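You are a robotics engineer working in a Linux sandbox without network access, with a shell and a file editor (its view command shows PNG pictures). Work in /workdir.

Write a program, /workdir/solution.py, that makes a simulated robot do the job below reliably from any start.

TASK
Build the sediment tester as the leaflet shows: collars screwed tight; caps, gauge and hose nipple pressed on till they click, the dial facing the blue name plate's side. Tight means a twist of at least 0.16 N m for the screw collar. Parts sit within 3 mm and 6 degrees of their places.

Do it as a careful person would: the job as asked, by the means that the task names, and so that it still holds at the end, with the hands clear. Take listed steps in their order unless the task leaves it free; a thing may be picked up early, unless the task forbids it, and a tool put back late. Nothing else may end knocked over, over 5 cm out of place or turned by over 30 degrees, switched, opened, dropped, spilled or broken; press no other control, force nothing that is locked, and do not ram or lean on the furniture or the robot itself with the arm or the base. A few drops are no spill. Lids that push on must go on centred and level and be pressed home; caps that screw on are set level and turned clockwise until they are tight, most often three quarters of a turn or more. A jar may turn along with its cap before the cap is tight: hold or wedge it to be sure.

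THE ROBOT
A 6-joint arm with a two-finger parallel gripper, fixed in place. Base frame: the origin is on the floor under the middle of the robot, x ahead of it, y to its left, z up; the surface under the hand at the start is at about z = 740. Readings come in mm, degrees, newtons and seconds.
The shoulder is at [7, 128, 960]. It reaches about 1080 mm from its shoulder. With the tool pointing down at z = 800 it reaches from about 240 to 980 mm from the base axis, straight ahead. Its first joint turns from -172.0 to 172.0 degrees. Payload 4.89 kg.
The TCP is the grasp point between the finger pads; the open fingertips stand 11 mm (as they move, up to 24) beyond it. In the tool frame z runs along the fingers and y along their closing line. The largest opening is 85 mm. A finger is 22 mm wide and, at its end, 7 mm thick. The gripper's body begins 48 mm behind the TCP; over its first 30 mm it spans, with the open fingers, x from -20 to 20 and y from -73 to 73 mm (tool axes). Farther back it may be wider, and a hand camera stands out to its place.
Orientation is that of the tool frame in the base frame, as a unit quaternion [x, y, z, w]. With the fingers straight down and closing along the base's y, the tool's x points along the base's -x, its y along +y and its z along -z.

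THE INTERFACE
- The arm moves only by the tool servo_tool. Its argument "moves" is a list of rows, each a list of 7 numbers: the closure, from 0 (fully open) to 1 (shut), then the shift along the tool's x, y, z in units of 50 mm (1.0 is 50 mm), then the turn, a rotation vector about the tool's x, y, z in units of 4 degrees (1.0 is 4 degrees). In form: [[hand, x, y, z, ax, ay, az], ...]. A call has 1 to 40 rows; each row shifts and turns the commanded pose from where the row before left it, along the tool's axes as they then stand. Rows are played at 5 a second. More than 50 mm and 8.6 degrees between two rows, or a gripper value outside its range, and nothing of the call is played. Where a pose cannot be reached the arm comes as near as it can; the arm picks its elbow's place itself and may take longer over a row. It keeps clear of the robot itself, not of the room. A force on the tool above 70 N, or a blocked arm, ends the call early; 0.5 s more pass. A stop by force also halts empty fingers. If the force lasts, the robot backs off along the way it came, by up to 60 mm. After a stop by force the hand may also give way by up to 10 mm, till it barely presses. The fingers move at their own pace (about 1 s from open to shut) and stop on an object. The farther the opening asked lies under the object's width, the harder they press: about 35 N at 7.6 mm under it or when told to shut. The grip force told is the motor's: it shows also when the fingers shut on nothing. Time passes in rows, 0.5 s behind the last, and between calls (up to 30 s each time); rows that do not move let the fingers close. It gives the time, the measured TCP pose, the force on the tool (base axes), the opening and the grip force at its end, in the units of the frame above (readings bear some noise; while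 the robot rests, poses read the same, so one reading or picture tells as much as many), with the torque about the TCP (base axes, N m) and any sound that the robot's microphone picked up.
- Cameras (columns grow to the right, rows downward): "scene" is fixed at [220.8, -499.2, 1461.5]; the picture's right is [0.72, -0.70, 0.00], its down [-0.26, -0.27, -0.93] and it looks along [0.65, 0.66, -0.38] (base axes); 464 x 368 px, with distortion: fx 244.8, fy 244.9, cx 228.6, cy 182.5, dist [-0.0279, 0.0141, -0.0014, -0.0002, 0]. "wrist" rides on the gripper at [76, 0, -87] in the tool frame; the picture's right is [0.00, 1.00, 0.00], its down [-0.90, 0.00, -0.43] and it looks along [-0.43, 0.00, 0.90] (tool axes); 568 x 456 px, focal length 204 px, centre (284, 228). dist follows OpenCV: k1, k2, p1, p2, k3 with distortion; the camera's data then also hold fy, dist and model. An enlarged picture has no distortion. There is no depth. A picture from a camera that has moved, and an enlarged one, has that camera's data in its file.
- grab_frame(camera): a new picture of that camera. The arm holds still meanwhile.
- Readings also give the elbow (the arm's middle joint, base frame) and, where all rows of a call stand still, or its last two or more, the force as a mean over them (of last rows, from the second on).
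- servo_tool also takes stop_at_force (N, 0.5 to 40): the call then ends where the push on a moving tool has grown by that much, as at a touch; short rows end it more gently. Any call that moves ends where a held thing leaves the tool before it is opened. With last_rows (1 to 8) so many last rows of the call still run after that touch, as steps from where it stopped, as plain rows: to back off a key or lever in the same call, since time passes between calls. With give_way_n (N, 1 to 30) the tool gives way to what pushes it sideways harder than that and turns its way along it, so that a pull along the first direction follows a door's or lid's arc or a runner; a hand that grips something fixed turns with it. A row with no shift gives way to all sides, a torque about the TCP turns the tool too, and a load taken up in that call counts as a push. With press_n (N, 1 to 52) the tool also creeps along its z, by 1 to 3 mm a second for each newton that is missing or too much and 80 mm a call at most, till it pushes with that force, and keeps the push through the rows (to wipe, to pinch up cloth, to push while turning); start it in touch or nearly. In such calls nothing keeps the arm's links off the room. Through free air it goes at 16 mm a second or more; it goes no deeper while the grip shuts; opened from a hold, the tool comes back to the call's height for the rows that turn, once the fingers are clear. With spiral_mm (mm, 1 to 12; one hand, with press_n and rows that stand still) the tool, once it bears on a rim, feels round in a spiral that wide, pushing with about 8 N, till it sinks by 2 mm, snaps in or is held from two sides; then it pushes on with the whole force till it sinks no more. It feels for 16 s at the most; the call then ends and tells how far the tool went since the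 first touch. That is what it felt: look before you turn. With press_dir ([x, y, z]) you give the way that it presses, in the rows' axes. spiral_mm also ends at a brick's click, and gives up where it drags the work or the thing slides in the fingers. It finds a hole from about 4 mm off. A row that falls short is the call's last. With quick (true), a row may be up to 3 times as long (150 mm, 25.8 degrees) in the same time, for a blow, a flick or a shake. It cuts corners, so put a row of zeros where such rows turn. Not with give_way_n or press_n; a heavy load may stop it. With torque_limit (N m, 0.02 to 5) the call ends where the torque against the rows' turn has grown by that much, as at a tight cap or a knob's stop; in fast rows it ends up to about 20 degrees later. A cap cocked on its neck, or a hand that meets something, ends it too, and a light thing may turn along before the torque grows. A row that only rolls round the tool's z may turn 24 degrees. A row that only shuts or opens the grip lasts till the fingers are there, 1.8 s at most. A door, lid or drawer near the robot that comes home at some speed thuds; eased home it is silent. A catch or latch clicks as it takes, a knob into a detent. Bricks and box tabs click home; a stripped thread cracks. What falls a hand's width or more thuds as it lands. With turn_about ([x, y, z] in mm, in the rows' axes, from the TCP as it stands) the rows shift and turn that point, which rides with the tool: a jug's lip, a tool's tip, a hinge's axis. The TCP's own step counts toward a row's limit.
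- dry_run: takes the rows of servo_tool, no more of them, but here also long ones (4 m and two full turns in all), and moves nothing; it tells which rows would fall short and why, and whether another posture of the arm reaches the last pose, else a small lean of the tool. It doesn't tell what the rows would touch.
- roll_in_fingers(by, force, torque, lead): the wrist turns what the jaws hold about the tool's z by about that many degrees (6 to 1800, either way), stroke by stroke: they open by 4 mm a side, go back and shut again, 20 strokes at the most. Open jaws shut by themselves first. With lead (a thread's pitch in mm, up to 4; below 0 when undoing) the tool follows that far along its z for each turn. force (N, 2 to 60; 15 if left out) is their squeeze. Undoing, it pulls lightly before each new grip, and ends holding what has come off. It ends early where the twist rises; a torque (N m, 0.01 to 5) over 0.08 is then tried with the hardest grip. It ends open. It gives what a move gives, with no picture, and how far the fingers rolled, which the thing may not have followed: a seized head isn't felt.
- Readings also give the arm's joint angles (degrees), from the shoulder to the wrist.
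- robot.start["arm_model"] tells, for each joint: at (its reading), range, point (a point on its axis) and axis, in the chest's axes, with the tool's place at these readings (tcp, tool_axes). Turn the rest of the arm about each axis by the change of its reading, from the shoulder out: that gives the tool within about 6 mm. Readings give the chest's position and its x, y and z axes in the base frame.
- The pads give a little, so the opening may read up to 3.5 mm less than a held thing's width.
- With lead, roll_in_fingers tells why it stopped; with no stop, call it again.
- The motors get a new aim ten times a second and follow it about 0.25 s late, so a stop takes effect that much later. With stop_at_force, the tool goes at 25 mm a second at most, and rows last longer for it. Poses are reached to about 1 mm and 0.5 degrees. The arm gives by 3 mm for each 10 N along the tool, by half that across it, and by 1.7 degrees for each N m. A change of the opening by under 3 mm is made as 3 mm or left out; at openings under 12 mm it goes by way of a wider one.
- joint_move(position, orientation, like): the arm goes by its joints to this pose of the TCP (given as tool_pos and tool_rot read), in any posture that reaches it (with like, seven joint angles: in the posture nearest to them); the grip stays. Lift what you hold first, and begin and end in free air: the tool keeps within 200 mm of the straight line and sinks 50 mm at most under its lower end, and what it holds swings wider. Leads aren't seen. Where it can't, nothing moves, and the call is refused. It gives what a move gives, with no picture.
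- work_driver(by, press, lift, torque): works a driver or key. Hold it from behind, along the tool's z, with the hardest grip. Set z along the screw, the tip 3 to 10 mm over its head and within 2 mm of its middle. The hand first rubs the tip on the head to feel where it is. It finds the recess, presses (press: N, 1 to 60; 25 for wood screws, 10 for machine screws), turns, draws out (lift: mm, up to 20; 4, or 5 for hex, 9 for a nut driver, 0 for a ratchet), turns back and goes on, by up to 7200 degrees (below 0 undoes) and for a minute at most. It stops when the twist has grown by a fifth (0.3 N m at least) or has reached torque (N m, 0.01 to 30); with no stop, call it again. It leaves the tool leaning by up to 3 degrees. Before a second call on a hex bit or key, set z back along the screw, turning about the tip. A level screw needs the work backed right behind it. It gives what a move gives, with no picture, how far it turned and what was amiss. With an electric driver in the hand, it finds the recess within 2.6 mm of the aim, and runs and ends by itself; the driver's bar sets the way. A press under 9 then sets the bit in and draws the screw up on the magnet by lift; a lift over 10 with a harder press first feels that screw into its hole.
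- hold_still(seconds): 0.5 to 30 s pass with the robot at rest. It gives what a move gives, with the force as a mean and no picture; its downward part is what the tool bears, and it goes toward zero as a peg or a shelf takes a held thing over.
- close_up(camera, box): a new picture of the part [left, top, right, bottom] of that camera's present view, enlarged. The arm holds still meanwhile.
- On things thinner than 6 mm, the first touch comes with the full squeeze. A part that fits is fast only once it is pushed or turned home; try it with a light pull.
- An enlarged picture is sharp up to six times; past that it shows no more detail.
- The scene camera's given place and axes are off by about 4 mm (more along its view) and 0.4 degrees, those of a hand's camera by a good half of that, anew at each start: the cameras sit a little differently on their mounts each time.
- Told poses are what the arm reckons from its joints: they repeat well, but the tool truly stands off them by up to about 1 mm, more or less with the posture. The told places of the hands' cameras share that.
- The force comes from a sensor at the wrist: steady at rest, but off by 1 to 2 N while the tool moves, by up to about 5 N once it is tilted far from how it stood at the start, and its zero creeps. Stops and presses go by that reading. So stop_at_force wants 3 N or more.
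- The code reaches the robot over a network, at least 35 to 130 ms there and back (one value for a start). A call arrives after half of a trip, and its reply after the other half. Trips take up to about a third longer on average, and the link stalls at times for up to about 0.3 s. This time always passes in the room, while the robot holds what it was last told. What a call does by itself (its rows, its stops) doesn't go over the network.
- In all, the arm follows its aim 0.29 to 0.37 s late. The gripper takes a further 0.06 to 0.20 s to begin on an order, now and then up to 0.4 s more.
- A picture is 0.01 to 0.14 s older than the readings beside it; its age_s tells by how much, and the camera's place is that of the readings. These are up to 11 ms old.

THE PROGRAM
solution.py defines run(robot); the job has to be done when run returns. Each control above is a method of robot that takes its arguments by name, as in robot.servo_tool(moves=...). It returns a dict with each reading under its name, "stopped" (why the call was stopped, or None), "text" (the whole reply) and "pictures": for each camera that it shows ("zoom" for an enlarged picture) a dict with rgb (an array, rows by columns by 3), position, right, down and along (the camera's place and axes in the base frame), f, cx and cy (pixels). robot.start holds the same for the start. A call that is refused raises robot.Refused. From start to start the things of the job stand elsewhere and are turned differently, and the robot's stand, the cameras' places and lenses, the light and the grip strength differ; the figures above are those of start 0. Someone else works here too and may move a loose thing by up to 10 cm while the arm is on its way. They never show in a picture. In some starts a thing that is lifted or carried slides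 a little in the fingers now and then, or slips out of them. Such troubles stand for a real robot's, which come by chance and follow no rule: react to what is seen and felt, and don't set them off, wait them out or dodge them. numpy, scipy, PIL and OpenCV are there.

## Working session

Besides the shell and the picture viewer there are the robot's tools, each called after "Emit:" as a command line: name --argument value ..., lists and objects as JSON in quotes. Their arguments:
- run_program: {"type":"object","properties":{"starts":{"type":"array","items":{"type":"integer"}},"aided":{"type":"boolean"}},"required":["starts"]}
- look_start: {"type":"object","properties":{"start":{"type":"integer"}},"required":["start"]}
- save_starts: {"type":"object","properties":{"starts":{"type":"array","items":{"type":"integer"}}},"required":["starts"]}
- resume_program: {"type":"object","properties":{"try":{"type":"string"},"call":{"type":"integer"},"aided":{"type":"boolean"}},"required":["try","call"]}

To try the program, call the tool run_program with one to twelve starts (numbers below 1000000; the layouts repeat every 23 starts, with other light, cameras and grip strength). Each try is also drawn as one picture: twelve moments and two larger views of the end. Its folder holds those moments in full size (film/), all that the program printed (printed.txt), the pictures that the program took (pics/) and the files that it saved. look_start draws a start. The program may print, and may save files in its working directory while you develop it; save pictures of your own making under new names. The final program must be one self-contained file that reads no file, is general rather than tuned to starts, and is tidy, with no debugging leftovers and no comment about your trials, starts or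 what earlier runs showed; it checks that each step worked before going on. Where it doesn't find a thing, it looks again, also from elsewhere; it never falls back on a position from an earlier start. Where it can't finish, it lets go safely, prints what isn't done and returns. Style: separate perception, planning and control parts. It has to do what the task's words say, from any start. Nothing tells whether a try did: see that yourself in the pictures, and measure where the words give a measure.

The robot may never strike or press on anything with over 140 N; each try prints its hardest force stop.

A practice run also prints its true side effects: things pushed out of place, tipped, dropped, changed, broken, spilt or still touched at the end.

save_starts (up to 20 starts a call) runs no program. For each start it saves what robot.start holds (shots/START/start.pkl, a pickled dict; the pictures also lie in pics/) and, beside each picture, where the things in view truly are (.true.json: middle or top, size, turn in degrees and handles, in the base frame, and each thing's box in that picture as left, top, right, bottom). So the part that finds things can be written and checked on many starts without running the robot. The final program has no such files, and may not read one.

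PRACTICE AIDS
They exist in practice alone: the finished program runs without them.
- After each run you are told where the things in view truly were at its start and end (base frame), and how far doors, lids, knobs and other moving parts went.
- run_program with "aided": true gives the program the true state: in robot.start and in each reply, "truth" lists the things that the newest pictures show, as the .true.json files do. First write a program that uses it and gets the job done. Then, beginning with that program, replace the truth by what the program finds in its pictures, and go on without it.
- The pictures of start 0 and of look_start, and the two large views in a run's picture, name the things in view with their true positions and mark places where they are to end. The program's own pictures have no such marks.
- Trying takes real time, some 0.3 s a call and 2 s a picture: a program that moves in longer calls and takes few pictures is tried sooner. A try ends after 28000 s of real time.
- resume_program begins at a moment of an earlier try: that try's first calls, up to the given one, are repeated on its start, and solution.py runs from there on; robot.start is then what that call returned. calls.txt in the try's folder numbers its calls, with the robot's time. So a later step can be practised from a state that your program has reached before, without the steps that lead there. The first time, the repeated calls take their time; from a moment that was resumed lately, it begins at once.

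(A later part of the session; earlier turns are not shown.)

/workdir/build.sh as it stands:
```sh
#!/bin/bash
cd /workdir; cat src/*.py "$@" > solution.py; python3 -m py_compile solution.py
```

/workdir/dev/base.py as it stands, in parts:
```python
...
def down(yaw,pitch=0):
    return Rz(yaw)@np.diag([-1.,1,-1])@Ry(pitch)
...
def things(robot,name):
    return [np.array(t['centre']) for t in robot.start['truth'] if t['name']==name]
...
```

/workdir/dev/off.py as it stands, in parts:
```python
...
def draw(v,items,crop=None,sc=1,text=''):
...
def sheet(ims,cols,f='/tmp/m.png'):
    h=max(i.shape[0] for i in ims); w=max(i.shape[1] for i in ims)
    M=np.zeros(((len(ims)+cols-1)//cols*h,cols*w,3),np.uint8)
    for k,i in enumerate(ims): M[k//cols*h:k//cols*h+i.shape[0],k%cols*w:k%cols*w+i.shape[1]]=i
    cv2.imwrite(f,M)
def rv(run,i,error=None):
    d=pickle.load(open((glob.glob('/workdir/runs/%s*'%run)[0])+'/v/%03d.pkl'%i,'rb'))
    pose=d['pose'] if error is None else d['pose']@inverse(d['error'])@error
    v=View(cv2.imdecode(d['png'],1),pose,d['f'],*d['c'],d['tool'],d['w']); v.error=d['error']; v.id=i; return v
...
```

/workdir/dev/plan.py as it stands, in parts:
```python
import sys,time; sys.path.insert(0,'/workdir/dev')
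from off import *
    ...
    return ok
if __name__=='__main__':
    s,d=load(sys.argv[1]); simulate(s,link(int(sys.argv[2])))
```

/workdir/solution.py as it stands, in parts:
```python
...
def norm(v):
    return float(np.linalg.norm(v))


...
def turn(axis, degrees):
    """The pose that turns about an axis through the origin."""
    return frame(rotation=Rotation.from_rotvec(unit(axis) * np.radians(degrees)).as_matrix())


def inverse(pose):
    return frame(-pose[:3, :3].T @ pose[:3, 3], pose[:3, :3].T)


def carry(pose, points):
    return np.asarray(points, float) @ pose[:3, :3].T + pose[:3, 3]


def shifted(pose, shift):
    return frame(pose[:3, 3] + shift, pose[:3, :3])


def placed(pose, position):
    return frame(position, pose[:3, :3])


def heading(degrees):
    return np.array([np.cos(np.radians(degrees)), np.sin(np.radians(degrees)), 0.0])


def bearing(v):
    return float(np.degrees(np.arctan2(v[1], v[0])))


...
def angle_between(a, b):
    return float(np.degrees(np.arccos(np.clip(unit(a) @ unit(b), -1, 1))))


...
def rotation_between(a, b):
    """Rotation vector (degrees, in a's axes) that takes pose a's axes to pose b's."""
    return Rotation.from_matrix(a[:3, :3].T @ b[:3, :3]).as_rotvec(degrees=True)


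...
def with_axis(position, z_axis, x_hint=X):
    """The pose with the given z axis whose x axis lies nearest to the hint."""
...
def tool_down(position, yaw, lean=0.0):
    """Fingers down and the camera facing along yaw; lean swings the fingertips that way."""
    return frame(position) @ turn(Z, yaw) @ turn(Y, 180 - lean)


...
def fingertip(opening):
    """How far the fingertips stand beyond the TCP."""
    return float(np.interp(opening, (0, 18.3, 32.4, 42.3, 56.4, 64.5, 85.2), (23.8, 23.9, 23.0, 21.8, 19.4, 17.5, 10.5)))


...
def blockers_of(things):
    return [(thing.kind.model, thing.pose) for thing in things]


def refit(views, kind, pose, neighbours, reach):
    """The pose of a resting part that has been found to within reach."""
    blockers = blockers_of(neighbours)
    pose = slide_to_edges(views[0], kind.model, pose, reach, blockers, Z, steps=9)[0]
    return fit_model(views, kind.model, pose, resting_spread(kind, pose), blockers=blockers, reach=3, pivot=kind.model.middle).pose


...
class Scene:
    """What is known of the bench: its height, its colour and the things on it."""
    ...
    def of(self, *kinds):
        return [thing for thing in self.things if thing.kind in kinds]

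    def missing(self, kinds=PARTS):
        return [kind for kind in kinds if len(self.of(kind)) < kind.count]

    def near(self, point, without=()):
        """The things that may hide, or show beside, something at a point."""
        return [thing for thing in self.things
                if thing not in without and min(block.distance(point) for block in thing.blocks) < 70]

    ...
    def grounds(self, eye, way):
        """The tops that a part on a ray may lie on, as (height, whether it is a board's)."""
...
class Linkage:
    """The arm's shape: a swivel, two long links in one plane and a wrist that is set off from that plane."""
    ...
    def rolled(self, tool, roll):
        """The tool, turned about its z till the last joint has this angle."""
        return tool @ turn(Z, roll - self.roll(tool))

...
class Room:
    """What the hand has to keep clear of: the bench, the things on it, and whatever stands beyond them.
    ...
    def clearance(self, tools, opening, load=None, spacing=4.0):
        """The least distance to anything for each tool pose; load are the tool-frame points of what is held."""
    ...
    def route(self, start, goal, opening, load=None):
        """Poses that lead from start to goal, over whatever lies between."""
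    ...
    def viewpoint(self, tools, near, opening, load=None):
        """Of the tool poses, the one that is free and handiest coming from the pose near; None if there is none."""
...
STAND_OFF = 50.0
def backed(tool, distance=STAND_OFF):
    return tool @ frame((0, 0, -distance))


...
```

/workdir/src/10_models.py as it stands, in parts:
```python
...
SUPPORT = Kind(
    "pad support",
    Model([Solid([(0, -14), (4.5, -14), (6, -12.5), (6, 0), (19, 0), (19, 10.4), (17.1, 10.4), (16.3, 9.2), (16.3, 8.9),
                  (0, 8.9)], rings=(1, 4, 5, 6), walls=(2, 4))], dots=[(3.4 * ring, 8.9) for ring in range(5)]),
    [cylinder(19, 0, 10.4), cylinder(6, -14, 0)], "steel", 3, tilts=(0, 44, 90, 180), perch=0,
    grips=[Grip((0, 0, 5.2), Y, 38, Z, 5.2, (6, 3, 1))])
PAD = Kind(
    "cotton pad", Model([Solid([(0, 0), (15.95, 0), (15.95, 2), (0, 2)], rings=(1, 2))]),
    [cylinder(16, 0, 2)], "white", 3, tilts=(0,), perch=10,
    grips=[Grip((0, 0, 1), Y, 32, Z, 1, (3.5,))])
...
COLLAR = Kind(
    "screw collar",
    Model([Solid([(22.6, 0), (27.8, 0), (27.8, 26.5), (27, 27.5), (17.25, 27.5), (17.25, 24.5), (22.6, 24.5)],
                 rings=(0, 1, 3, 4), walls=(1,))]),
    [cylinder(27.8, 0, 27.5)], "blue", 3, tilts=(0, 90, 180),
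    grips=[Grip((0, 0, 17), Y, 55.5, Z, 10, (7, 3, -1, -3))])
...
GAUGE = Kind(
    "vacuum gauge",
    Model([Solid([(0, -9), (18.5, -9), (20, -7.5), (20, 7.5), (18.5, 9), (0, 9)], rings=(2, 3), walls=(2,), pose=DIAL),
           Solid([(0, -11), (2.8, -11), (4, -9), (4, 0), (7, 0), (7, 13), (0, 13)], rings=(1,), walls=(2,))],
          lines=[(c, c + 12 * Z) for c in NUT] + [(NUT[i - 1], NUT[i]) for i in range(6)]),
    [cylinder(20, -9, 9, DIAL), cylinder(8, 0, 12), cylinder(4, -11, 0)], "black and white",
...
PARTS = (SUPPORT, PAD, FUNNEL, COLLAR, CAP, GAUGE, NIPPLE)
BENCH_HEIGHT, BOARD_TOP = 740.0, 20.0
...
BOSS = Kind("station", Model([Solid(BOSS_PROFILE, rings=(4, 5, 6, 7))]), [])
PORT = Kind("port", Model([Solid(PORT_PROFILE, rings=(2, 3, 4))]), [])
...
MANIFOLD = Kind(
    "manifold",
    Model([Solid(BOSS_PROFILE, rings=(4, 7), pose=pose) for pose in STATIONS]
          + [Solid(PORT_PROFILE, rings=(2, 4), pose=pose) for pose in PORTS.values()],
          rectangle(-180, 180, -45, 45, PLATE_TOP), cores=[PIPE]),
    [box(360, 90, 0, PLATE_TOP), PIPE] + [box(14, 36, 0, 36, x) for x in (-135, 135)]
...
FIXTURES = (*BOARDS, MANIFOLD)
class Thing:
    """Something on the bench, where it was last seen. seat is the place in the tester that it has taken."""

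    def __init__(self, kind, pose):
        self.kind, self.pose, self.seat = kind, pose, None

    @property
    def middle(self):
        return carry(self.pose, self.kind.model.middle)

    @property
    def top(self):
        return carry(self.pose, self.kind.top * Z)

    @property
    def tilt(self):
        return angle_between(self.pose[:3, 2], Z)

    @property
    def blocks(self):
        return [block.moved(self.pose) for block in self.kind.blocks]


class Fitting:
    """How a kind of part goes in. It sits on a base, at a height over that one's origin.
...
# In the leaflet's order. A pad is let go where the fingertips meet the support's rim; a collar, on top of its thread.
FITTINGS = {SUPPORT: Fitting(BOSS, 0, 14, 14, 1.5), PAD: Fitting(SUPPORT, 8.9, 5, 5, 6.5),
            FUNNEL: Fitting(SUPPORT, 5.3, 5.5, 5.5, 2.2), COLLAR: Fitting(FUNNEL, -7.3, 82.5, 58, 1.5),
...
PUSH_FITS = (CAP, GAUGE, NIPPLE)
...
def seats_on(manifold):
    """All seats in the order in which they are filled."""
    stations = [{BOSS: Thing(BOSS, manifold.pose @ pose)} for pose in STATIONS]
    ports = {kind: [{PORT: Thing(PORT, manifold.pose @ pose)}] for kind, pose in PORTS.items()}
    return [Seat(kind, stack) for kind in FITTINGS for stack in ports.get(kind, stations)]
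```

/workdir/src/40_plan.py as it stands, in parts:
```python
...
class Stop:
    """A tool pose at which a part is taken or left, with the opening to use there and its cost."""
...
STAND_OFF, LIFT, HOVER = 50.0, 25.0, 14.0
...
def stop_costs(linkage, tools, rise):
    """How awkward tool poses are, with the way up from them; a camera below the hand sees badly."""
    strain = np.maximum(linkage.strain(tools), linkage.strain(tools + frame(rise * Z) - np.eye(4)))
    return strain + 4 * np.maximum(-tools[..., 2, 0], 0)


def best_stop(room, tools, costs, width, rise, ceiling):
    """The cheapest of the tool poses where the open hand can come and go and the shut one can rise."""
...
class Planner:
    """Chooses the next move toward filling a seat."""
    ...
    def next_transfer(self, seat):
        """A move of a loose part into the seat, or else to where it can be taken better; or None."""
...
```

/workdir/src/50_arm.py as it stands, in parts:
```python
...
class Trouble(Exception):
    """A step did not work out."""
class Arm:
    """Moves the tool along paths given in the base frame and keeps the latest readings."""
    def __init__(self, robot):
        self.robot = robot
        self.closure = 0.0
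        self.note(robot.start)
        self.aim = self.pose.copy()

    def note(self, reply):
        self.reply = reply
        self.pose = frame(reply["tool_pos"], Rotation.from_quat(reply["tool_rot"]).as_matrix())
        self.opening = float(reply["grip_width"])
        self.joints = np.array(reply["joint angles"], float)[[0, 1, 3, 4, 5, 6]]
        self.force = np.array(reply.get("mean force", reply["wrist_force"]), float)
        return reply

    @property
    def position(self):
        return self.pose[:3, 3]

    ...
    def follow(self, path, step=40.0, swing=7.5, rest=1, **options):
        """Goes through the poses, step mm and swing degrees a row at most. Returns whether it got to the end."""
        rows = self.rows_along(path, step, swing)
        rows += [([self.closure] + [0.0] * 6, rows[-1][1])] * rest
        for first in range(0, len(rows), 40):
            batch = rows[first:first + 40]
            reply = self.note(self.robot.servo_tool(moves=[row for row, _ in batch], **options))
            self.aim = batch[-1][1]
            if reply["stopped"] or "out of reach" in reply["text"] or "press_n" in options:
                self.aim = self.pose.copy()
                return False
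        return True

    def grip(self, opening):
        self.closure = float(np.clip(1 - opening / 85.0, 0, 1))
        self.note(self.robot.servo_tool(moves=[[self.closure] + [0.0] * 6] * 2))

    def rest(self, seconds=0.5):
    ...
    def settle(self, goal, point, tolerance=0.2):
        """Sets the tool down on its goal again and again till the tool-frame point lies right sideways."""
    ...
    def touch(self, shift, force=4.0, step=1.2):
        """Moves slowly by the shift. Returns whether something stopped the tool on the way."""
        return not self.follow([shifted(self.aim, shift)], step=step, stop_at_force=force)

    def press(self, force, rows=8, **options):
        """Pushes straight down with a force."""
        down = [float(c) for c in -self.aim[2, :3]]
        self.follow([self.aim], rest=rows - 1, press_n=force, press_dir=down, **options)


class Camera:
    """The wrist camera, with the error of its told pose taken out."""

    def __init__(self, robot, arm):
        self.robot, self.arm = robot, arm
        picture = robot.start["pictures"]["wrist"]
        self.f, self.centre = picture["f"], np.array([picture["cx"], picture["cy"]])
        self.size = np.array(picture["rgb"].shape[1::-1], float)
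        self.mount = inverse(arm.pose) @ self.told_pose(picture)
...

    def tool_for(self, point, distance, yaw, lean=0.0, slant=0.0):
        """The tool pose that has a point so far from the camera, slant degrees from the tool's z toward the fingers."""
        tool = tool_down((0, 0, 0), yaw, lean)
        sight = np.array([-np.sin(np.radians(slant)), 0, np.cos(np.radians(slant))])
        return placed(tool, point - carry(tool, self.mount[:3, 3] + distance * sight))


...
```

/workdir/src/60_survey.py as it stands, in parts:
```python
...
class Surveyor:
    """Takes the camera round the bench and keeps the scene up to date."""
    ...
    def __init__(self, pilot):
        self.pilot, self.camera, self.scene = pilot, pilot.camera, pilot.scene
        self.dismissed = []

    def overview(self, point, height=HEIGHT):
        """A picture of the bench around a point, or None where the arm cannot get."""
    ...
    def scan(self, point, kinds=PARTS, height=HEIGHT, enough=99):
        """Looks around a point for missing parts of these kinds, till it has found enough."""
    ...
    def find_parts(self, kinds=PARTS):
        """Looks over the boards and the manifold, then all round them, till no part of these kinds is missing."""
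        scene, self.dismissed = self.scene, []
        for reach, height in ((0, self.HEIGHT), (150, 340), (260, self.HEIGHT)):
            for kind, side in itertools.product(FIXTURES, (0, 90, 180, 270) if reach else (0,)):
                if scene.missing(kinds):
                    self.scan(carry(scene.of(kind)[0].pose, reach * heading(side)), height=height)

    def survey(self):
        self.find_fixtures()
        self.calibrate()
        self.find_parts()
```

```bash
cd /workdir && python3 - <<'EOF'
def sub(f,a,b,n=1):
    s=open(f).read(); assert s.count(a)>=1,(f,a); open(f,'w').write(s.replace(a,b) if n==0 else s.replace(a,b,n))
f='src/50_arm.py'
sub(f,'''        self.closure = 0.0
        self.note(robot.start)''','''        self.closure, self.clicks = 0.0, 0
        self.note(robot.start)''')
sub(f,'''        self.opening = float(reply["grip_width"])
        self.joints = np.array(reply["joint angles"], float)[[0, 1, 3, 4, 5, 6]]
        self.force = np.array(reply.get("mean force", reply["wrist_force"]), float)
        return reply
''','''        self.opening, self.squeeze = float(reply["grip_width"]), float(reply["finger_force"])
        self.force = np.array(reply.get("mean force", reply["wrist_force"]), float)
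        self.twist = float(np.dot(reply["wrist_torque"], self.pose[:3, 2]))
        self.clicks += any(sound in reply["text"].lower() for sound in ("heard: snap", "heard: click"))
        return reply
''')
sub(f,'''    @property
    def clicked(self):
        return any(sound in self.reply["text"].lower() for sound in ("heard: snap", "heard: click"))
''','''    @property
    def holds(self):
        """Whether the fingers have met something on their way to the opening asked."""
        return self.squeeze > 6 and self.opening > 85 * (1 - self.closure) + 0.5
''')
sub(f,'''            if reply["stopped"] or "out of reach" in reply["text"] or "press_n" in options:
                self.aim = self.pose.copy()
                return False
        return True

    def grip(self, opening):
        self.closure = float(np.clip(1 - opening / 85.0, 0, 1))
        self.note(self.robot.servo_tool(moves=[[self.closure] + [0.0] * 6] * 2))
''','''            short = bool(reply["stopped"]) or "out of reach" in reply["text"]
            if short or "press_n" in options:
                self.aim = self.pose.copy()
                return not short
        return True

    def ask_opening(self, opening):
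        """Sets the opening that the fingers go to during the next move."""
        self.closure = float(np.clip(1 - opening / 85.0, 0, 1))

    def grip(self, opening):
        self.ask_opening(opening)
        self.note(self.robot.servo_tool(moves=[[self.closure] + [0.0] * 6] * 2))
''')
s=open(f).read()
a=s.index('    def press(self'); b=s.index('class Camera:')
s=s[:a].rstrip()+'\n\n\n'+s[b:]
a=s.index('    def tool_for(self')
s=s[:a]+'''    def facing(self, tool, point, distance, slant):
        """The tool, shifted to have a point so far from the camera, slant degrees from its z toward the fingers."""
        sight = np.array([-np.sin(np.radians(slant)), 0, np.cos(np.radians(slant))])
        return placed(tool, point - tool[:3, :3] @ (self.mount[:3, 3] + distance * sight))


class Pilot:
    """Takes the hand, with what it carries, round the things on the bench."""

    def __init__(self, robot, scene):
        self.scene, self.linkage = scene, Linkage(robot.start)
        self.arm = Arm(robot)
        self.camera = Camera(robot, self.arm)
        self.carried, self.held = None, None

    @property
    def load(self):
        return None if self.carried is None else carry(self.held, self.carried.kind.model.skin[::5])

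    def room(self, without=None):
        return Room(self.linkage, self.scene.bench, self.scene.things, without or self.carried)

    def check_hold(self):
        if self.carried is not None and not self.arm.holds:
            raise Trouble("it is not in the fingers")

    def move(self, path, **options):
        """Follows a path that has to be free."""
        arrived = self.arm.follow(path, **options)
        self.check_hold()
        if not arrived:
            raise Trouble("a move ended early (%s)" % (self.arm.reply["stopped"] or "out of reach"))

    def go(self, tool, opening=None):
        """Takes the tool through free air to a pose, with the fingers going to an opening on the way."""
        arm = self.arm
        if opening is not None:
            arm.ask_opening(opening)
        self.move(self.room().route(arm.aim, tool, max(arm.opening, opening or 0), self.load), rest=2)
        if norm(arm.position - tool[:3, 3]) > 1.3 or norm(rotation_between(arm.pose, tool)) > 0.9:
            arm.aim = arm.pose.copy()

    def go_to_see(self, point, distance, slants, yaws=range(0, 360, 15), lean=0.0):
        """Brings the camera to see a point, at the first of the slants that can be had. Returns whether it could."""
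        room = self.room()
        for slant in slants:
            tools = [self.camera.facing(tool_down(point, yaw, lean), point, distance, slant) for yaw in yaws]
            tool = room.viewpoint(tools, self.arm.aim, self.arm.opening, self.load)
            if tool is not None:
                self.go(tool)
                return True
        return False

    def go_past(self, point, tool):
        """Brings the camera to see a point past the held part, the hand turned as tool is. Returns whether it could."""
        room = self.room()
        for distance, slant in itertools.product(range(150, 351, 25), (0, 8, -8)):
            pose = room.viewpoint([self.camera.facing(tool, point, distance, slant)], tool, self.arm.opening, self.load)
            if pose is not None:
                self.go(pose)
                return True
        return False
'''
open(f,'w').write(s)
sub('src/60_survey.py','''    def survey(self):''','''    def sight(self, thing):
        """Looks from where the hand is whether a loose part still lies about there, and notes its pose."""
        scene, view = self.scene, self.camera.view(thing.middle, 130)
        neighbours = scene.near(thing.middle, [thing])
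        found = Thing(thing.kind, refit([view], thing.kind, thing.pose, neighbours, 5))
        merit = likeness(view, found, neighbours, scene.grey)
        if merit < self.LIKELY:
            ray = view.eye, thing.middle - view.eye
            found, merit = identify(view, ray, [thing.kind], scene.grounds(*ray), neighbours, scene.grey)
        if merit < self.LIKELY - 0.07:
            self.lose(thing, thing.middle)
            raise Trouble("it is no longer where it was")
        thing.pose = found.pose

    def lose(self, thing, point):
        """Notes that a part has gone from about a point."""
        self.scene.things.remove(thing)
        self.lost.append((thing.kind, point))

    def find_again(self, kind):
        """Looks for the parts that have gone: where they were last, and for this kind all over the bench."""
        while self.lost:
            lost_kind, point = self.lost.pop()
            self.dismissed = []
            for reach, side in ((0, 0), (120, 0), (120, 120), (120, 240)):
                if self.scene.missing([lost_kind]):
                    self.scan(point + reach * heading(side), height=340)
        if all(thing.seat for thing in self.scene.of(kind)):
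            self.find_parts([kind])

    def survey(self):''')
sub('src/60_survey.py','self.dismissed = []\n\n    def overview','self.dismissed, self.lost = [], []\n\n    def overview')
open('src/70_job.py','w').write('''

class Handler:
    """Takes parts up and sets them down."""

    SEEN = 0.25

    def __init__(self, pilot, planner, surveyor):
        self.pilot, self.planner, self.surveyor = pilot, planner, surveyor
        self.arm, self.camera, self.scene = pilot.arm, pilot.camera, pilot.scene
        self.width = 0.0

    def approach(self, tool):
        """Brings the fingers in along their own line, feeling for anything in the way."""
        self.pilot.move([backed(tool, 35), backed(tool, 7)], step=5, rest=0, stop_at_force=7)
        self.pilot.move([tool], step=2, stop_at_force=5)

    def withdraw(self, opening):
        self.arm.grip(opening)
        self.pilot.carried = None
        self.pilot.move([backed(self.arm.aim, 12), backed(self.arm.aim)], step=13, rest=2)

    def take(self, transfer):
        """Takes a part up as planned. Returns False if it lies otherwise than the plan supposed."""
        pilot, arm, thing = self.pilot, self.arm, transfer.thing
        pilot.go(backed(transfer.take.tool), transfer.take.opening)
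        planned = thing.pose
        self.surveyor.sight(thing)
        tool = thing.pose @ inverse(planned) @ transfer.take.tool
        gap = pilot.room(thing).clearance([tool], transfer.take.opening)[0]
        if norm(tool[:3, 3] - transfer.take.tool[:3, 3]) > 4 or norm(rotation_between(tool, transfer.take.tool)) > 6 or gap < 0.3:
            return False
        self.approach(tool)
        arm.grip(transfer.width - (3 if thing.kind is PAD else 8))
        pilot.carried, pilot.held, self.width = thing, inverse(arm.pose) @ thing.pose, transfer.width
        pilot.check_hold()
        pilot.move([shifted(arm.aim, LIFT * Z)], step=7, rest=0)
        return True

    def look_in_hand(self, view):
        pilot = self.pilot
        held, merit = find_in_hand(view, pilot.carried.kind, pilot.held)
        if merit < self.SEEN:
            raise Trouble("cannot make out how it sits in the fingers")
        pilot.held = held

    def look_at_base(self, seat, views, reach):
        """Fixes the pose of what a seat's part goes onto."""
        base, pilot = seat.base, self.pilot
        blockers = blockers_of(self.scene.near(base.top, [base, pilot.carried, *self.scene.of(MANIFOLD)]))
        if len(views) > 1:
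            blockers.append((pilot.carried.kind.model, views[-1].tool @ pilot.held))
        pose, merit = find_standing(views, base, blockers, reach)
        if merit < self.SEEN:
            raise Trouble("cannot make out the %s" % base.kind.name)
        base.pose = pose

    def hover(self, places, stop):
        """Brings the held part over its place, looking at both. Returns the part's goal and the stop to leave it at."""
        pilot, seat, kind = self.pilot, places.seat, self.pilot.carried.kind
        goal, views = stop.tool @ pilot.held, []
        offset = goal[:3, 3] - seat.pose[:3, 3] if seat else None
        if seat and pilot.go_past(seat.base.top, stop.tool):
            views.append(self.camera.view(seat.base.top, 75))
            self.look_at_base(seat, views, 6)
            goal = placed(goal, seat.pose[:3, 3] + offset)
        for _ in range(3):
            tool = goal @ inverse(pilot.held)
            pilot.go(shifted(tool, places.rise * Z))
            middle = carry(self.arm.pose @ pilot.held, kind.model.middle)
            view = self.camera.view(middle - 10 * Z, kind.model.span + 45)
            self.look_in_hand(view)
            if seat:
                self.look_at_base(seat, views + [view], 1 if views else 6)
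                goal = placed(goal, seat.pose[:3, 3] + offset)
            moved = inverse(tool) @ goal @ inverse(pilot.held)
            if norm(moved[:3, 3]) < 3 and norm(rotation_between(np.eye(4), moved)) < 4:
                break
        return goal

    def lower(self, goal, entry, slack):
        """Lets the held part down by feel. Returns whether it came to within slack of its goal's height."""
        pilot, arm = self.pilot, self.arm
        above = shifted(goal, (entry + 2) * Z) @ inverse(pilot.held)
        pilot.move([above], step=5, rest=0, stop_at_force=7)
        arm.settle(above, pilot.held[:3, 3])
        arm.touch(-(entry + 5) * Z)
        pilot.check_hold()
        return carry(arm.pose, pilot.held[:3, 3])[2] - goal[2, 3] < slack

    def leave(self, places, stop):
        """Sets the held part down in one of the places and lets go."""
        pilot, arm, thing, seat = self.pilot, self.arm, self.pilot.carried, places.seat
        entry, slack = (seat.fitting.entry, seat.fitting.slack) if seat else (4, 3)
        for attempt in range(8):
            goal = self.hover(places, stop)
            if self.lower(shifted(goal, 0.7 * (attempt > 1) * heading(120 * attempt + 60 * (attempt > 4))), entry, slack):
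                thing.pose = arm.pose @ pilot.held
                return self.withdraw(stop.opening)
            pilot.move([placed(arm.aim, [*arm.aim[:2, 3], stop.tool[2, 3] + places.rise])], step=8, rest=0)
            stop = Stop(goal @ inverse(pilot.held), stop.opening, stop.cost)
        raise Trouble("it does not go down into its place")


class Assembler:
    """Fills the seats one after another, checking each step and trying again where one fails."""

    def __init__(self, robot):
        self.scene = Scene()
        self.pilot = Pilot(robot, self.scene)
        self.arm, self.camera = self.pilot.arm, self.pilot.camera
        self.surveyor, self.planner = Surveyor(self.pilot), Planner(self.scene, self.pilot.linkage)
        self.handler = Handler(self.pilot, self.planner, self.surveyor)
        self.seats = []

    def inspect(self, seat, thing):
        """Looks from where the hand is how a part sits. Returns its shift from the seat's pose."""
        view = self.camera.view(thing.middle, thing.kind.model.span + 35)
        blockers = blockers_of(self.scene.near(thing.middle, [thing, *self.scene.of(MANIFOLD)]))
        pose, merit = find_standing([view], thing, blockers, 3, sway=2)
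        if merit < Handler.SEEN:
            self.surveyor.lose(thing, thing.middle)
            raise Trouble("it is not in its place")
        thing.pose = pose
        return pose[:3, 3] - seat.pose[:3, 3]

    def move_part(self, seat):
        """Moves a loose part into the seat, or else to where it can be taken better."""
        self.surveyor.find_again(seat.kind)
        transfer = self.planner.next_transfer(seat)
        if transfer is None:
            raise Trouble("none lies where it can be taken")
        if not self.handler.take(transfer):
            return
        thing = transfer.thing
        self.handler.leave(transfer.places, transfer.leave)
        if transfer.places.final:
            if thing.kind is PAD:
                thing.pose = seat.pose
            shift = self.inspect(seat, thing)
            if norm(shift[:2]) > 2.5 or thing.tilt > 6:
                raise Trouble("it sits askew")
            thing.seat, seat.stack[thing.kind] = seat, thing

    def upright_tool(self, thing, point, opening, yaws=range(0, 360, 15)):
        """The handiest tool pose that has the fingertips straight down at a point on a fitted part."""
        tools = np.array([tool_down(point + fingertip(opening) * Z, yaw) for yaw in yaws])
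        stop = best_stop(self.pilot.room(thing), tools, stop_costs(self.pilot.linkage, tools, STAND_OFF), opening, LIFT, 25)
        if stop is None:
            raise Trouble("there is no room for the hand")
        return stop.tool

    def tighten(self, seat):
        """Screws a collar down stroke by stroke, then by small steps till the twist shows that it is tight."""
        pilot, arm, collar = self.pilot, self.arm, seat.part
        width, opening = 55.5, 63.0
        axis = seat.stack[BOSS].pose[:2, 3]
        for stroke in range(7):
            tool = tool_down([*axis, collar.top[2] - 5.5 + fingertip(width)], 0)
            tool = pilot.linkage.rolled(tool, -150)
            if stroke:
                roll = pilot.linkage.roll(arm.aim)
                pilot.move([pilot.linkage.rolled(tool, angle) for angle in np.linspace(roll, -150, 5)], swing=7.5)
            else:
                pilot.go(backed(tool), opening)
                self.handler.approach(tool)
            arm.grip(width - 8)
            if not arm.holds:
                raise Trouble("the fingers miss the collar")
            height, running = arm.position[2], True
            while running and pilot.linkage.roll(arm.pose) < 100:
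                running = arm.follow([arm.aim @ turn(Z, 60)], swing=8, press_n=5, torque_limit=0.25)
            while not running and arm.twist < 0.28 and pilot.linkage.roll(arm.pose) < 160:
                arm.follow([arm.aim @ turn(Z, 3)], swing=3)
            twist = arm.twist
            collar.pose = shifted(collar.pose, (arm.position[2] - height) * Z)
            arm.grip(opening)
            arm.aim = arm.pose.copy()
            if twist >= 0.28:
                pilot.move([backed(arm.aim, 70)], step=13, rest=2)
                if self.inspect(seat, collar)[2] > -4:
                    raise Trouble("it binds before it is down")
                return
        raise Trouble("it does not get tight")

    def turn_true(self, seat):
        """Takes the gauge by its faces and turns it in its port till the dial faces the name plate's side."""
        pilot, arm, gauge = self.pilot, self.arm, seat.part
        yaw = bearing(gauge.pose[:3, 0])
        tool = self.upright_tool(gauge, carry(gauge.pose, 27 * Z), 18, [yaw, yaw + 180])
        pilot.go(backed(tool), 30)
        self.handler.approach(tool)
        arm.grip(10)
        if not arm.holds:
            raise Trouble("the fingers miss the gauge")
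        upright = with_axis(gauge.pose[:3, 3], Z, gauge.pose[:3, 0])
        gauge.pose = placed(seat.pose, [*seat.pose[:2, 3], gauge.pose[2, 3]])
        arm.follow([gauge.pose @ inverse(upright) @ tool], swing=3, stop_at_force=20)
        self.handler.withdraw(30)

    def press_home(self, seat):
        """Pushes a part down with the shut fingers till it clicks, and feels how high it then stands."""
        pilot, arm, part = self.pilot, self.arm, seat.part
        top = np.array([*part.top[:2], seat.pose[2, 3] + part.kind.top])
        yaws = bearing(seat.pose[:3, 0]) + np.arange(0, 360, 180 if part.kind is GAUGE else 15)
        tool = self.upright_tool(part, top, 0, yaws)
        pilot.go(backed(tool, 25), 0)
        clicks = arm.clicks
        for force in (26, 38):
            pilot.move([backed(tool, 7)], step=6)
            arm.touch(-30 * Z, force)
            pilot.move([backed(tool, 4)], step=4)
            arm.touch(-9 * Z, 3, step=0.6)
            proud = arm.position[2] - tool[2, 3]
            if arm.clicks > clicks or proud < 0.7:
                pilot.move([backed(tool)], step=13, rest=2)
                part.pose = placed(part.pose, seat.pose[:3, 3])
                self.inspect(seat, part)
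                return
        raise Trouble("it does not click")

    def fasten(self, seat):
        if seat.kind is COLLAR:
            self.tighten(seat)
        if seat.kind is GAUGE:
            self.turn_true(seat)
        if seat.kind in PUSH_FITS:
            self.press_home(seat)

    def recover(self):
        raise Trouble("no recovery")

    def fill(self, seat):
        for _ in range(10):
            try:
                if seat.part is None:
                    self.move_part(seat)
                if seat.part is not None:
                    return self.fasten(seat)
            except Trouble as trouble:
                print("%s: %s" % (seat.kind.name, trouble))
                self.recover()
        raise Trouble("cannot fit a %s" % seat.kind.name)

    def prepare(self):
        self.arm.follow([placed(self.arm.aim, [*self.arm.position[:2], BENCH_HEIGHT + 330])])
        self.surveyor.survey()
        self.seats = seats_on(self.scene.of(MANIFOLD)[0])

    def build(self):
        self.prepare()
        for seat in self.seats:
            self.fill(seat)


def run(robot):
    try:
        Assembler(robot).build()
    except Trouble as trouble:
        print("Not done: %s." % trouble)
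''')
sub('src/10_models.py','PAD: Fitting(SUPPORT, 8.9, 5, 5, 6.5)','PAD: Fitting(SUPPORT, 8.9, 5, 5, 1.5)')
EOF
cat > dev/debug.py <<'EOF'


# ---- development hooks ----
import pickle, os, builtins, time, base64, traceback
_log = open('log.txt', 'a')
np.set_printoptions(precision=2, suppress=True, linewidth=170)
def log(*a):
    builtins.print(*a, file=_log); _log.flush()
def print(*a):
    builtins.print('#%d' % _calls[0], *a); log('PRINT', *a)
_KEYS = ('t','tool_pos','tool_rot','wrist_force','wrist_torque','grip_width','finger_force','joint angles','elbow',"joints allow a turn about the tool's z of",'chest position','chest axes','mean force')
_calls = [0]; _views = [0]; _cur = {}
_note = Arm.note
def _n(self, r):
    _note(self, r)
    extra = [l.replace('; the commanded pose is now the measured one', '')[:110] for l in r['text'].split('\n') if l.split(':')[0] not in _KEYS]
    log('   #%d t%.0f' % (_calls[0], r['t']), self.position, 'F', np.round(self.force, 1), 'Tw %.2f' % self.twist, 'w', r['grip_width'], r['finger_force'], *extra)
    return r
Arm.note = _n
_view = Camera.view
def _v(self, *a, **k):
    v = _view(self, *a, **k); _views[0] += 1; v.id = _views[0]
    os.makedirs('v', exist_ok=True)
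    pickle.dump(dict(png=cv2.imencode('.png', v.rgb)[1], pose=v.pose, f=v.f, c=v.centre + .5, tool=v.tool, w=v.opening, error=self.error, call=_calls[0]), open('v/%03d.pkl' % v.id, 'wb'))
    log('   view', v.id)
    return v
Camera.view = _v
class Spy:
    def __init__(s, r): s._r = r; s.start = r.start
    def __getattr__(s, n):
        f = getattr(s._r, n)
        if n in ('Refused',): return f
        def g(**k):
            _calls[0] += 1
            return f(**k)
        return g
def brief(t):
    if t is None: return None
    return '%s %s tilt %.0f dir %.0f' % (t.kind.name, np.round(t.middle, 1), t.tilt, bearing(t.pose[:3, 2] if t.tilt > 5 else t.pose[:3, 0]))
def _rec(view, **k):
    with open('v/%03d.rec' % view.id, 'ab') as f: pickle.dump(k, f)
def _bl(blockers):
    names = {id(k.model): k.name for k in PARTS + FIXTURES + (BOSS, PORT)}
    return [(names[id(m)], p) for m, p in blockers]
_identify = identify
def identify(view, ray, kinds, grounds, neighbours, grey):
    t0 = time.process_time(); t, m = _identify(view, ray, kinds, grounds, neighbours, grey)
    log('IDENT v%d' % view.id, brief(t), 'merit %.2f' % m, '%.1fs' % (time.process_time() - t0))
    _rec(view, f='identify', ray=ray, kinds=[k.name for k in kinds], grounds=grounds, merit=m, kind=t and t.kind.name, pose=t and t.pose, near=_bl(blockers_of(neighbours)), grey=grey)
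    return t, m
_ff = find_fixture
def find_fixture(view, kind, bench):
    t, m = _ff(view, kind, bench); log('FIX v%d' % view.id, kind.name, brief(t), '%.2f' % m); return t, m
_ce = camera_error
def camera_error(views, model, pose):
    e, p, m = _ce(views, model, pose); log('CAL', len(views), e[:3, 3], rotation_between(np.eye(4), e), p[:3, 3], m); return e, p, m
_fs = find_standing
def find_standing(views, thing, blockers, reach, **k):
    p, m = _fs(views, thing, blockers, reach, **k)
    log('STAND v%d' % views[-1].id, thing.kind.name, p[:3, 3], 'd', p[:3, 3] - thing.pose[:3, 3], 'axis', np.degrees(p[:2, 2]).round(1), 'yaw %.1f m %.2f' % (bearing(p[:3, 0]), m))
    for v in views: _rec(v, f='stand', kind=thing.kind.name, guess=thing.pose, pose=p, merit=m, near=_bl(blockers), reach=reach, views=[w.id for w in views])
    return p, m
_fh = find_in_hand
def find_in_hand(view, kind, held):
    h, m = _fh(view, kind, held)
    log('HAND v%d' % view.id, kind.name, h[:3, 3], 'd', h[:3, 3] - held[:3, 3], 'rot', (held[:3, :3] @ rotation_between(held, h)).round(1), 'm %.2f' % m)
    _rec(view, f='hand', kind=kind.name, held=held, pose=view.tool @ h, merit=m)
    return h, m
_sight = Surveyor.sight
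def _s(self, thing):
    old = thing.pose; _lk.clear()
    try: _sight(self, thing)
    finally:
        log('SIGHT v%d' % _views[0], brief(thing), 'd', thing.pose[:3, 3] - old[:3, 3], 'rot %.1f' % norm(rotation_between(old, thing.pose)), 'm %.2f' % (_lk[0][0] if _lk else -1))
        if _lk: _rec(_lk[0][1], f='sight', kind=thing.kind.name, guess=old, pose=_lk[0][2], merit=_lk[0][0], near=_bl(blockers_of(self.scene.near(thing.middle, [thing]))), grey=self.scene.grey)
Surveyor.sight = _s
_likeness = likeness; _lk = []
def likeness(view, thing, *a):
    m = _likeness(view, thing, *a)
    if not _lk: _lk.append((m, view, thing.pose))
    return m
_nt = Planner.next_transfer
def _t(self, seat):
    t0 = time.process_time(); p = _nt(self, seat)
    d = lambda st: 'lean %.0f roll %.0f open %.0f c %.1f' % (angle_between(st.tool[:3, 2], -Z), self.linkage.roll(st.tool), st.opening, st.cost)
    log('PLAN %.1fs' % (time.process_time() - t0), *([brief(p.thing), 'seat' if p.places.final else 'port' if p.places.seat else 'park', p.held[:3, 3].round(), p.held[:3, 2].round(1), '|', d(p.take), '|', d(p.leave)] if p else ['NONE']))
    return p
Planner.next_transfer = _t
_lower = Handler.lower
def _l(self, goal, *a):
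    ok = _lower(self, goal, *a); log('LOWER', ok, carry(self.arm.pose, self.pilot.held[:3, 3]) - goal[:3, 3], 'F', self.arm.force); return ok
Handler.lower = _l
KINDS = {k.name: k for k in PARTS + FIXTURES + (BOSS, PORT)}
def dump(a, name):
    sc = a.scene; idx = lambda s: a.seats.index(s) if s else None
    pickle.dump(dict(bench=sc.bench, grey=sc.grey, bare=sc.bare.astype(np.float32), things=[(t.kind.name, t.pose, idx(t.seat)) for t in sc.things],
                     sites=[next(iter(s.stack.values())).pose for s in a.seats], error=a.camera.error, mount=a.camera.mount, sightings=a.camera.sightings,
                     aim=a.arm.aim, closure=a.arm.closure, calls=_calls[0], views=_views[0], link=a.pilot.linkage.__dict__, cam=(a.camera.f, a.camera.centre, a.camera.size)), open(name + '.pkl', 'wb'))
_fill = Assembler.fill
def _f(self, seat):
    i = self.seats.index(seat)
    if i < FIRST: return
    dump(self, 's%02d' % i); log('SEAT', i, seat.kind.name, 'call', _calls[0], time.strftime('%H:%M:%S'), 'cpu %.0f' % time.process_time())
    if i >= LAST: raise Trouble('stop for development')
    _fill(self, seat)
    if i == len(self.seats) - 1: dump(self, 's17')
Assembler.fill = _f
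FIRST, LAST, STATE = 0, 99, None
_run = run
def run(robot):
    t0 = time.time(); spy = Spy(robot)
    if STATE:
        d = pickle.loads(base64.b64decode(STATE)); _calls[0], _views[0] = d['calls'], d['views']
        Linkage.__init__ = lambda s, start: s.__dict__.update(d['link'])
        def cam(s, robot, arm):
            s.robot, s.arm, s.error, s.mount, s.sightings = robot, arm, d['error'], d['mount'], d['sightings']; s.f, s.centre, s.size = d['cam']
        Camera.__init__ = cam
        if 'tool_pos' not in spy.start: spy.start = spy.hold_still(seconds=.5)
        def prepare(a):
            sc = a.scene; sc.bench, sc.grey, sc.bare = d['bench'], d['grey'], d['bare'].astype(float)
            sc.things = [Thing(KINDS[n], p) for n, p, _ in d['things']]
            a.seats = seats_on(sc.of(MANIFOLD)[0]); a.arm.aim, a.arm.closure = d['aim'], d['closure']
            for s, p in zip(a.seats, d['sites']): next(iter(s.stack.values())).pose = p
            for t, (_, _, i) in zip(sc.things, d['things']):
                if i is not None: t.seat = a.seats[i]; t.seat.stack[t.kind] = t
        Assembler.prepare = prepare
    try: _run(spy)
    except Exception: print(traceback.format_exc()[-900:])
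    print('views', _views[0], 'real %.0f cpu %.0f' % (time.time() - t0, time.process_time()))
EOF
cat > dev/mk.py <<'EOF'
"""mk.py [RUN FIRST] [last=N]: builds a dev solution.py, resuming from a saved seat"""
import sys,glob,base64,pickle,subprocess
a=[x for x in sys.argv[1:] if '=' not in x]; o=dict(x.split('=') for x in sys.argv[1:] if '=' in x)
t='LAST=%s\n'%o.get('last',99)
if a:
    d=glob.glob('/workdir/runs/%s*'%a[0])[0]; raw=open(d+'/s%02d.pkl'%int(a[1]),'rb').read()
    t+='FIRST=%d\nSTATE=%r\n'%(int(a[1]),base64.b64encode(raw)); print('resume',d,'call',pickle.loads(raw)['calls'])
open('/tmp/r.py','w').write(t+(open(o['extra']).read() if 'extra' in o else ''))
subprocess.run(['/workdir/build.sh','dev/debug.py','/tmp/r.py'])
EOF
cat > dev/idv.py <<'EOF'
"""idv.py RUN:ids ... : crops with the fitted models drawn"""
import sys; sys.path.insert(0,'/workdir/dev')
from off import *
K={k.name:k for k in PARTS+FIXTURES+(BOSS,PORT)}
def recs(run,i):
    out=[]
    try:
        with open(glob.glob('/workdir/runs/%s*'%run)[0]+'/v/%03d.rec'%i,'rb') as f:
            while True: out.append(pickle.load(f))
    except (EOFError,FileNotFoundError): return out
if __name__=='__main__':
    ims=[]; o=dict(x.split('=') for x in sys.argv[1:] if '=' in x); size=int(o.get('size',300))
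    for a in [x for x in sys.argv[1:] if '=' not in x]:
        run,ids=a.split(':')
        for i in map(int,ids.split(',')):
            v=rv(run,i); R={r['kind']:r for r in recs(run,i) if r['kind']}
            im=draw(v,[] if 'raw' in o else [(K[k].model,r['pose']) for k,r in R.items()],sc=size/456)
            w=im.shape[1]; im=im[:,(w-size)//2:(w+size)//2].copy() if 'wide' not in o else im
            cv2.putText(im,'%d '%i+' '.join('%s %.2f'%(k[-6:],r['merit']) for k,r in R.items()),(3,13),0,.45,(0,255,255)); ims.append(im)
    sheet(ims,int(o.get('cols',min(len(ims),4))))
EOF
python3 dev/mk.py last=4 && echo ok
```

```text
ok
```

Emit:
run_program --starts '[1]'

```text
start 1: the program ran to its end; ended at 300 s after 140 calls; force stops 0; side effects: none; picture: runs/024_start1/film.png
truly, at the start (base frame, mm): tester manifold middle [728.0, 233.0, 780.0], turned -135.0 degrees; pad support middle [514.0, 658.0, 752.0], turned 3.0 degrees; cotton pad middle [327.0, 507.0, 771.0], turned -46.0 degrees; filter funnel middle [924.0, 146.0, 797.0], turned -45.0 degrees; pad support middle [539.0, 569.0, 752.0], turned 41.0 degrees; cotton pad middle [374.0, 459.0, 771.0], turned -46.0 degrees; filter funnel middle [984.0, 86.0, 797.0], turned -45.0 degrees; pad support middle [572.0, 467.0, 752.0], turned -117.0 degrees; cotton pad middle [422.0, 410.0, 771.0], turned -46.0 degrees; filter funnel middle [1044.0, 26.0, 797.0], turned -45.0 degrees; screw collar middle [873.0, 95.0, 774.0], turned -45.0 degrees; dust cap middle [378.0, 558.0, 766.0], turned -46.0 degrees; screw collar middle [933.0, 35.0, 774.0], turned -45.0 degrees; dust cap middle [426.0, 509.0, 766.0], turned -46.0 degrees; screw collar middle [993.0, -25.0, 774.0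], turned -45.0 degrees; dust cap middle [473.0, 461.0, 766.0], turned -46.0 degrees
truly, at the end (base frame, mm): tester manifold middle [728.0, 233.0, 780.0], turned -135.0 degrees; pad support middle [513.0, 661.0, 752.0], turned 0.0 degrees; cotton pad middle [327.0, 507.0, 771.0], turned -46.0 degrees; filter funnel middle [924.0, 146.0, 797.0], turned -45.0 degrees; cotton pad middle [374.0, 459.0, 771.0], turned -46.0 degrees; filter funnel middle [984.0, 86.0, 797.0], turned -45.0 degrees; cotton pad middle [422.0, 410.0, 771.0], turned -46.0 degrees; filter funnel middle [1044.0, 26.0, 797.0], turned -45.0 degrees; dust cap middle [378.0, 558.0, 766.0], turned -46.0 degrees; screw collar middle [933.0, 35.0, 774.0], turned -45.0 degrees; dust cap middle [426.0, 509.0, 766.0], turned -46.0 degrees; screw collar middle [993.0, -25.0, 774.0], turned -45.0 degrees; dust cap middle [473.0, 461.0, 766.0], turned -46.0 degrees; pad board middle [426.0, 509.0, 755.0], turned -46.0 degrees; glove pack middle [612.0, 852.0, 777.0], turned -45.0 degrees
#140 pad support: it is not in the fingers
#140 Not done: no recovery.
#140 views 76 real 437 cpu 139
```

```bash
cd /workdir && awk '/^SEAT 0/{f=1} f' runs/024_start1/log.txt | cut -c1-190
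```

```text
SEAT 0 pad support call 96 07:00:04 cpu 134
PLAN 1.2s pad support [570.7 468.  751.7] tilt 45 dir -38 seat [ 1. -0. 26.] [-0.3  0.  -1. ] | lean 30 roll 56 open 52 c 1.8 | lean 15 roll -7 open 52 c 3.8
   #97 t225 [603.9 443.4 817.6] F [ 1.5 -1.9  0.7] Tw -0.01 w 52.4 0.1
   view 67
SIGHT v67 pad support [570.8 467.6 751.8] tilt 45 dir -38 d [ 0.06 -0.38  0.17] rot 0.4 m 0.83
   #99 t228 [586.3 456.5 781.2] F [ 1.  -1.9  0.6] Tw -0.03 w 52.4 0.1
   #100 t230 [583.8 458.3 775. ] F [ 1.4 -2.7  1. ] Tw -0.01 w 52.4 0.1
   #101 t232 [583.8 458.3 775. ] F [ 1.4 -2.8  0.9] Tw -0.02 w 36.8 20.6
   #102 t233 [583.5 458.5 800.1] F [ 0.8 -2.6 -0.7] Tw 0.00 w 36.8 20.3
   #103 t237 [782.7 246.8 900.5] F [-0.2  0.2 -0.9] Tw -0.02 w 36.8 20.5
   view 68
STAND v68 station [727.53 233.62 819.44] d [-0.75 -0.21 -0.25] axis [ 0.2 -0. ] yaw -135.3 m 0.69
   #105 t238 [722.8 232.8 873. ] F [-0.8  0.3 -0.5] Tw -0.01 w 36.8 20.3
   view 69
HAND v69 pad support [ 1.97  0.18 26.23] d [ 0.05  0.95 -0.06] rot [ 0.6 -0.3 -0.4] m 0.87
STAND v69 station [727.52 233.65 819.68] d [-0.01  0.03  0.23] axis [0.2 0.1] yaw -135.3 m 0.58
   #107 t240 [722.7 230.5 860.9] F [-0.6  0.3 -0.5] Tw -0.02 w 36.8 20.3
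   #108 t241 [723.4 232.1 861.6] F [-0.3  0.  -0.7] Tw -0.01 w 36.8 20.7
   #109 t242 [722.9 231.4 860.9] F [-0.1  0.6 -0.9] Tw -0.01 w 36.8 20.8
   #110 t243 [723.  231.4 861.8] F [-0.5  0.  -0.6] Tw -0.02 w 36.8 20.9
   #111 t244 [722.5 231.1 861.3] F [-0.5  0.6 -0.7] Tw -0.03 w 36.8 20.4
   #112 t249 [723.  231.4 845.6] F [-0.2  0.3  0.5] Tw -0.02 w 36.8 20.0 stopped in row 17: the force on the tool changed by as much as was asked; the commanded pose now lies on the r
LOWER True [0.29 0.4  0.15] F [-0.2  0.3  0.5]
   #113 t250 [723.  231.4 845.6] F [-0.4  0.2  0.2] Tw -0.03 w 52.0 0.1
   #114 t252 [711.  227.2 893.5] F [-0.5  0.5 -0.6] Tw 0.00 w 52.0 0.1
   view 70
STAND v70 pad support [727.6  233.08 819.59] d [ 0.14 -0.08 -0.15] axis [-0.4  0.1] yaw 104.9 m 0.70
SEAT 1 pad support call 115 07:00:51 cpu 136
PLAN 0.6s pad support [538.  569.  751.5] tilt 45 dir 20 seat [ 1. -0. 26.] [-0.3  0.  -1. ] | lean 30 roll 14 open 52 c 3.1 | lean 15 roll -2 open 52 c 3.8
   #116 t258 [576.6 582.6 817.9] F [ 1.8 -0.8 -0.4] Tw -0.01 w 52.0 0.0
   view 71
SIGHT v71 pad support [538.  569.  751.8] tilt 45 dir 20 d [-0.   -0.02  0.31] rot 0.5 m 1.00
   #118 t260 [555.6 575.4 781.1] F [ 1.4 -0.7  0.1] Tw -0.01 w 52.0 0.0
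   #119 t262 [553.  574.1 775.2] F [ 1.5 -0.9  0.2] Tw -0.01 w 52.0 0.0
   #120 t264 [553.  574.1 775.2] F [ 1.4 -1.1 -0. ] Tw -0.01 w 36.8 20.6
   #121 t266 [552.6 574.1 800.1] F [ 1.3 -0.8 -0.6] Tw 0.00 w 36.8 20.6
   #122 t271 [847.6 311.4 900.5] F [-0.2  0.6 -1. ] Tw -0.03 w 36.8 20.1
   view 72
STAND v72 station [791.7  297.12 819.32] d [-0.59  0.03 -0.38] axis [0.2 0. ] yaw -135.3 m 0.68
   #124 t273 [786.3 295.7 873.5] F [-0.5  0.5 -0.8] Tw -0.01 w 36.8 20.6
   view 73
HAND v73 pad support [ 1.93  0.3  27.27] d [ 0.22 -0.1   0.85] rot [ 0.2 -4.6 -0.1] m 0.84
STAND v73 station [791.68 297.13 819.28] d [-0.02  0.01 -0.05] axis [ 0.1 -0.1] yaw -135.3 m 0.59
   #126 t274 [788.2 296.  874.7] F [-0.6  0.1 -0.9] Tw -0.02 w 36.8 20.8
   view 74
HAND v74 pad support [ 1.76  0.29 27.49] d [-0.18 -0.01  0.22] rot [ 0.  -0.2 -0. ] m 0.86
STAND v74 station [791.72 296.98 819.28] d [ 0.04 -0.15 -0.  ] axis [ 0.2 -0.2] yaw -135.3 m 0.53
   #128 t276 [788.5 296.7 862.5] F [-0.3  0.6 -0.4] Tw -0.04 w 36.8 20.4
   #129 t277 [788.4 295.7 862.3] F [ 0.   0.3 -0.8] Tw -0.02 w 36.8 20.5
   #130 t278 [788.2 296.1 862.3] F [-0.4  0.1 -1. ] Tw -0.01 w 36.8 20.3
   #131 t282 [788.5 295.9 847.3] F [-1.   0.1  0. ] Tw -0.02 w 36.8 20.6 stopped in row 17: the force on the tool changed by as much as was asked; the commanded pose now lies on the r
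LOWER True [ 0.26 -0.27  0.84] F [-1.   0.1  0. ]
   #132 t284 [788.5 295.9 847.3] F [-0.7  0.2 -0. ] Tw -0.02 w 52.0 0.0
   #133 t286 [779.7 293.3 896.5] F [-0.4 -0.   0. ] Tw -0.01 w 52.4 0.2
   view 75
STAND v75 pad support [791.79 297.03 819.94] d [0.23 0.01 0.  ] axis [-0.3 -0. ] yaw 104.4 m 0.73
SEAT 2 pad support call 134 07:01:40 cpu 138
PLAN 0.5s pad support [513.5 659.  752. ] tilt 0 dir -0 seat [ 0. -0. 25.] [-0.  0. -1.] | lean 0 roll 1 open 52 c 0.7 | lean 0 roll 4 open 52 c 1.7
   #135 t292 [513.9 659.1 828.3] F [0.2 0.3 0. ] Tw 0.00 w 52.0 0.0
   view 76
SIGHT v76 pad support [513.3 658.1 752.2] tilt 0 dir -0 d [-0.2  -0.93  0.14] rot 0.1 m 1.09
   #137 t294 [513.3 658.1 785.3] F [0.3 0.  0.3] Tw -0.01 w 52.0 0.1
   #138 t296 [513.5 658.2 778.5] F [0.3 0.2 0.4] Tw -0.02 w 52.0 0.0
   #139 t298 [513.5 658.2 778.6] F [0.1 0.2 0.4] Tw -0.02 w 37.2 22.6
   #140 t300 [513.3 657.8 802.9] F [ 0.5  0.1 -0.4] Tw 0.00 w 29.6 0.1 stopped in row 4: the held thing left the tool
PRINT pad support: it is not in the fingers
PRINT Not done: no recovery.
PRINT views 76 real 437 cpu 139
```

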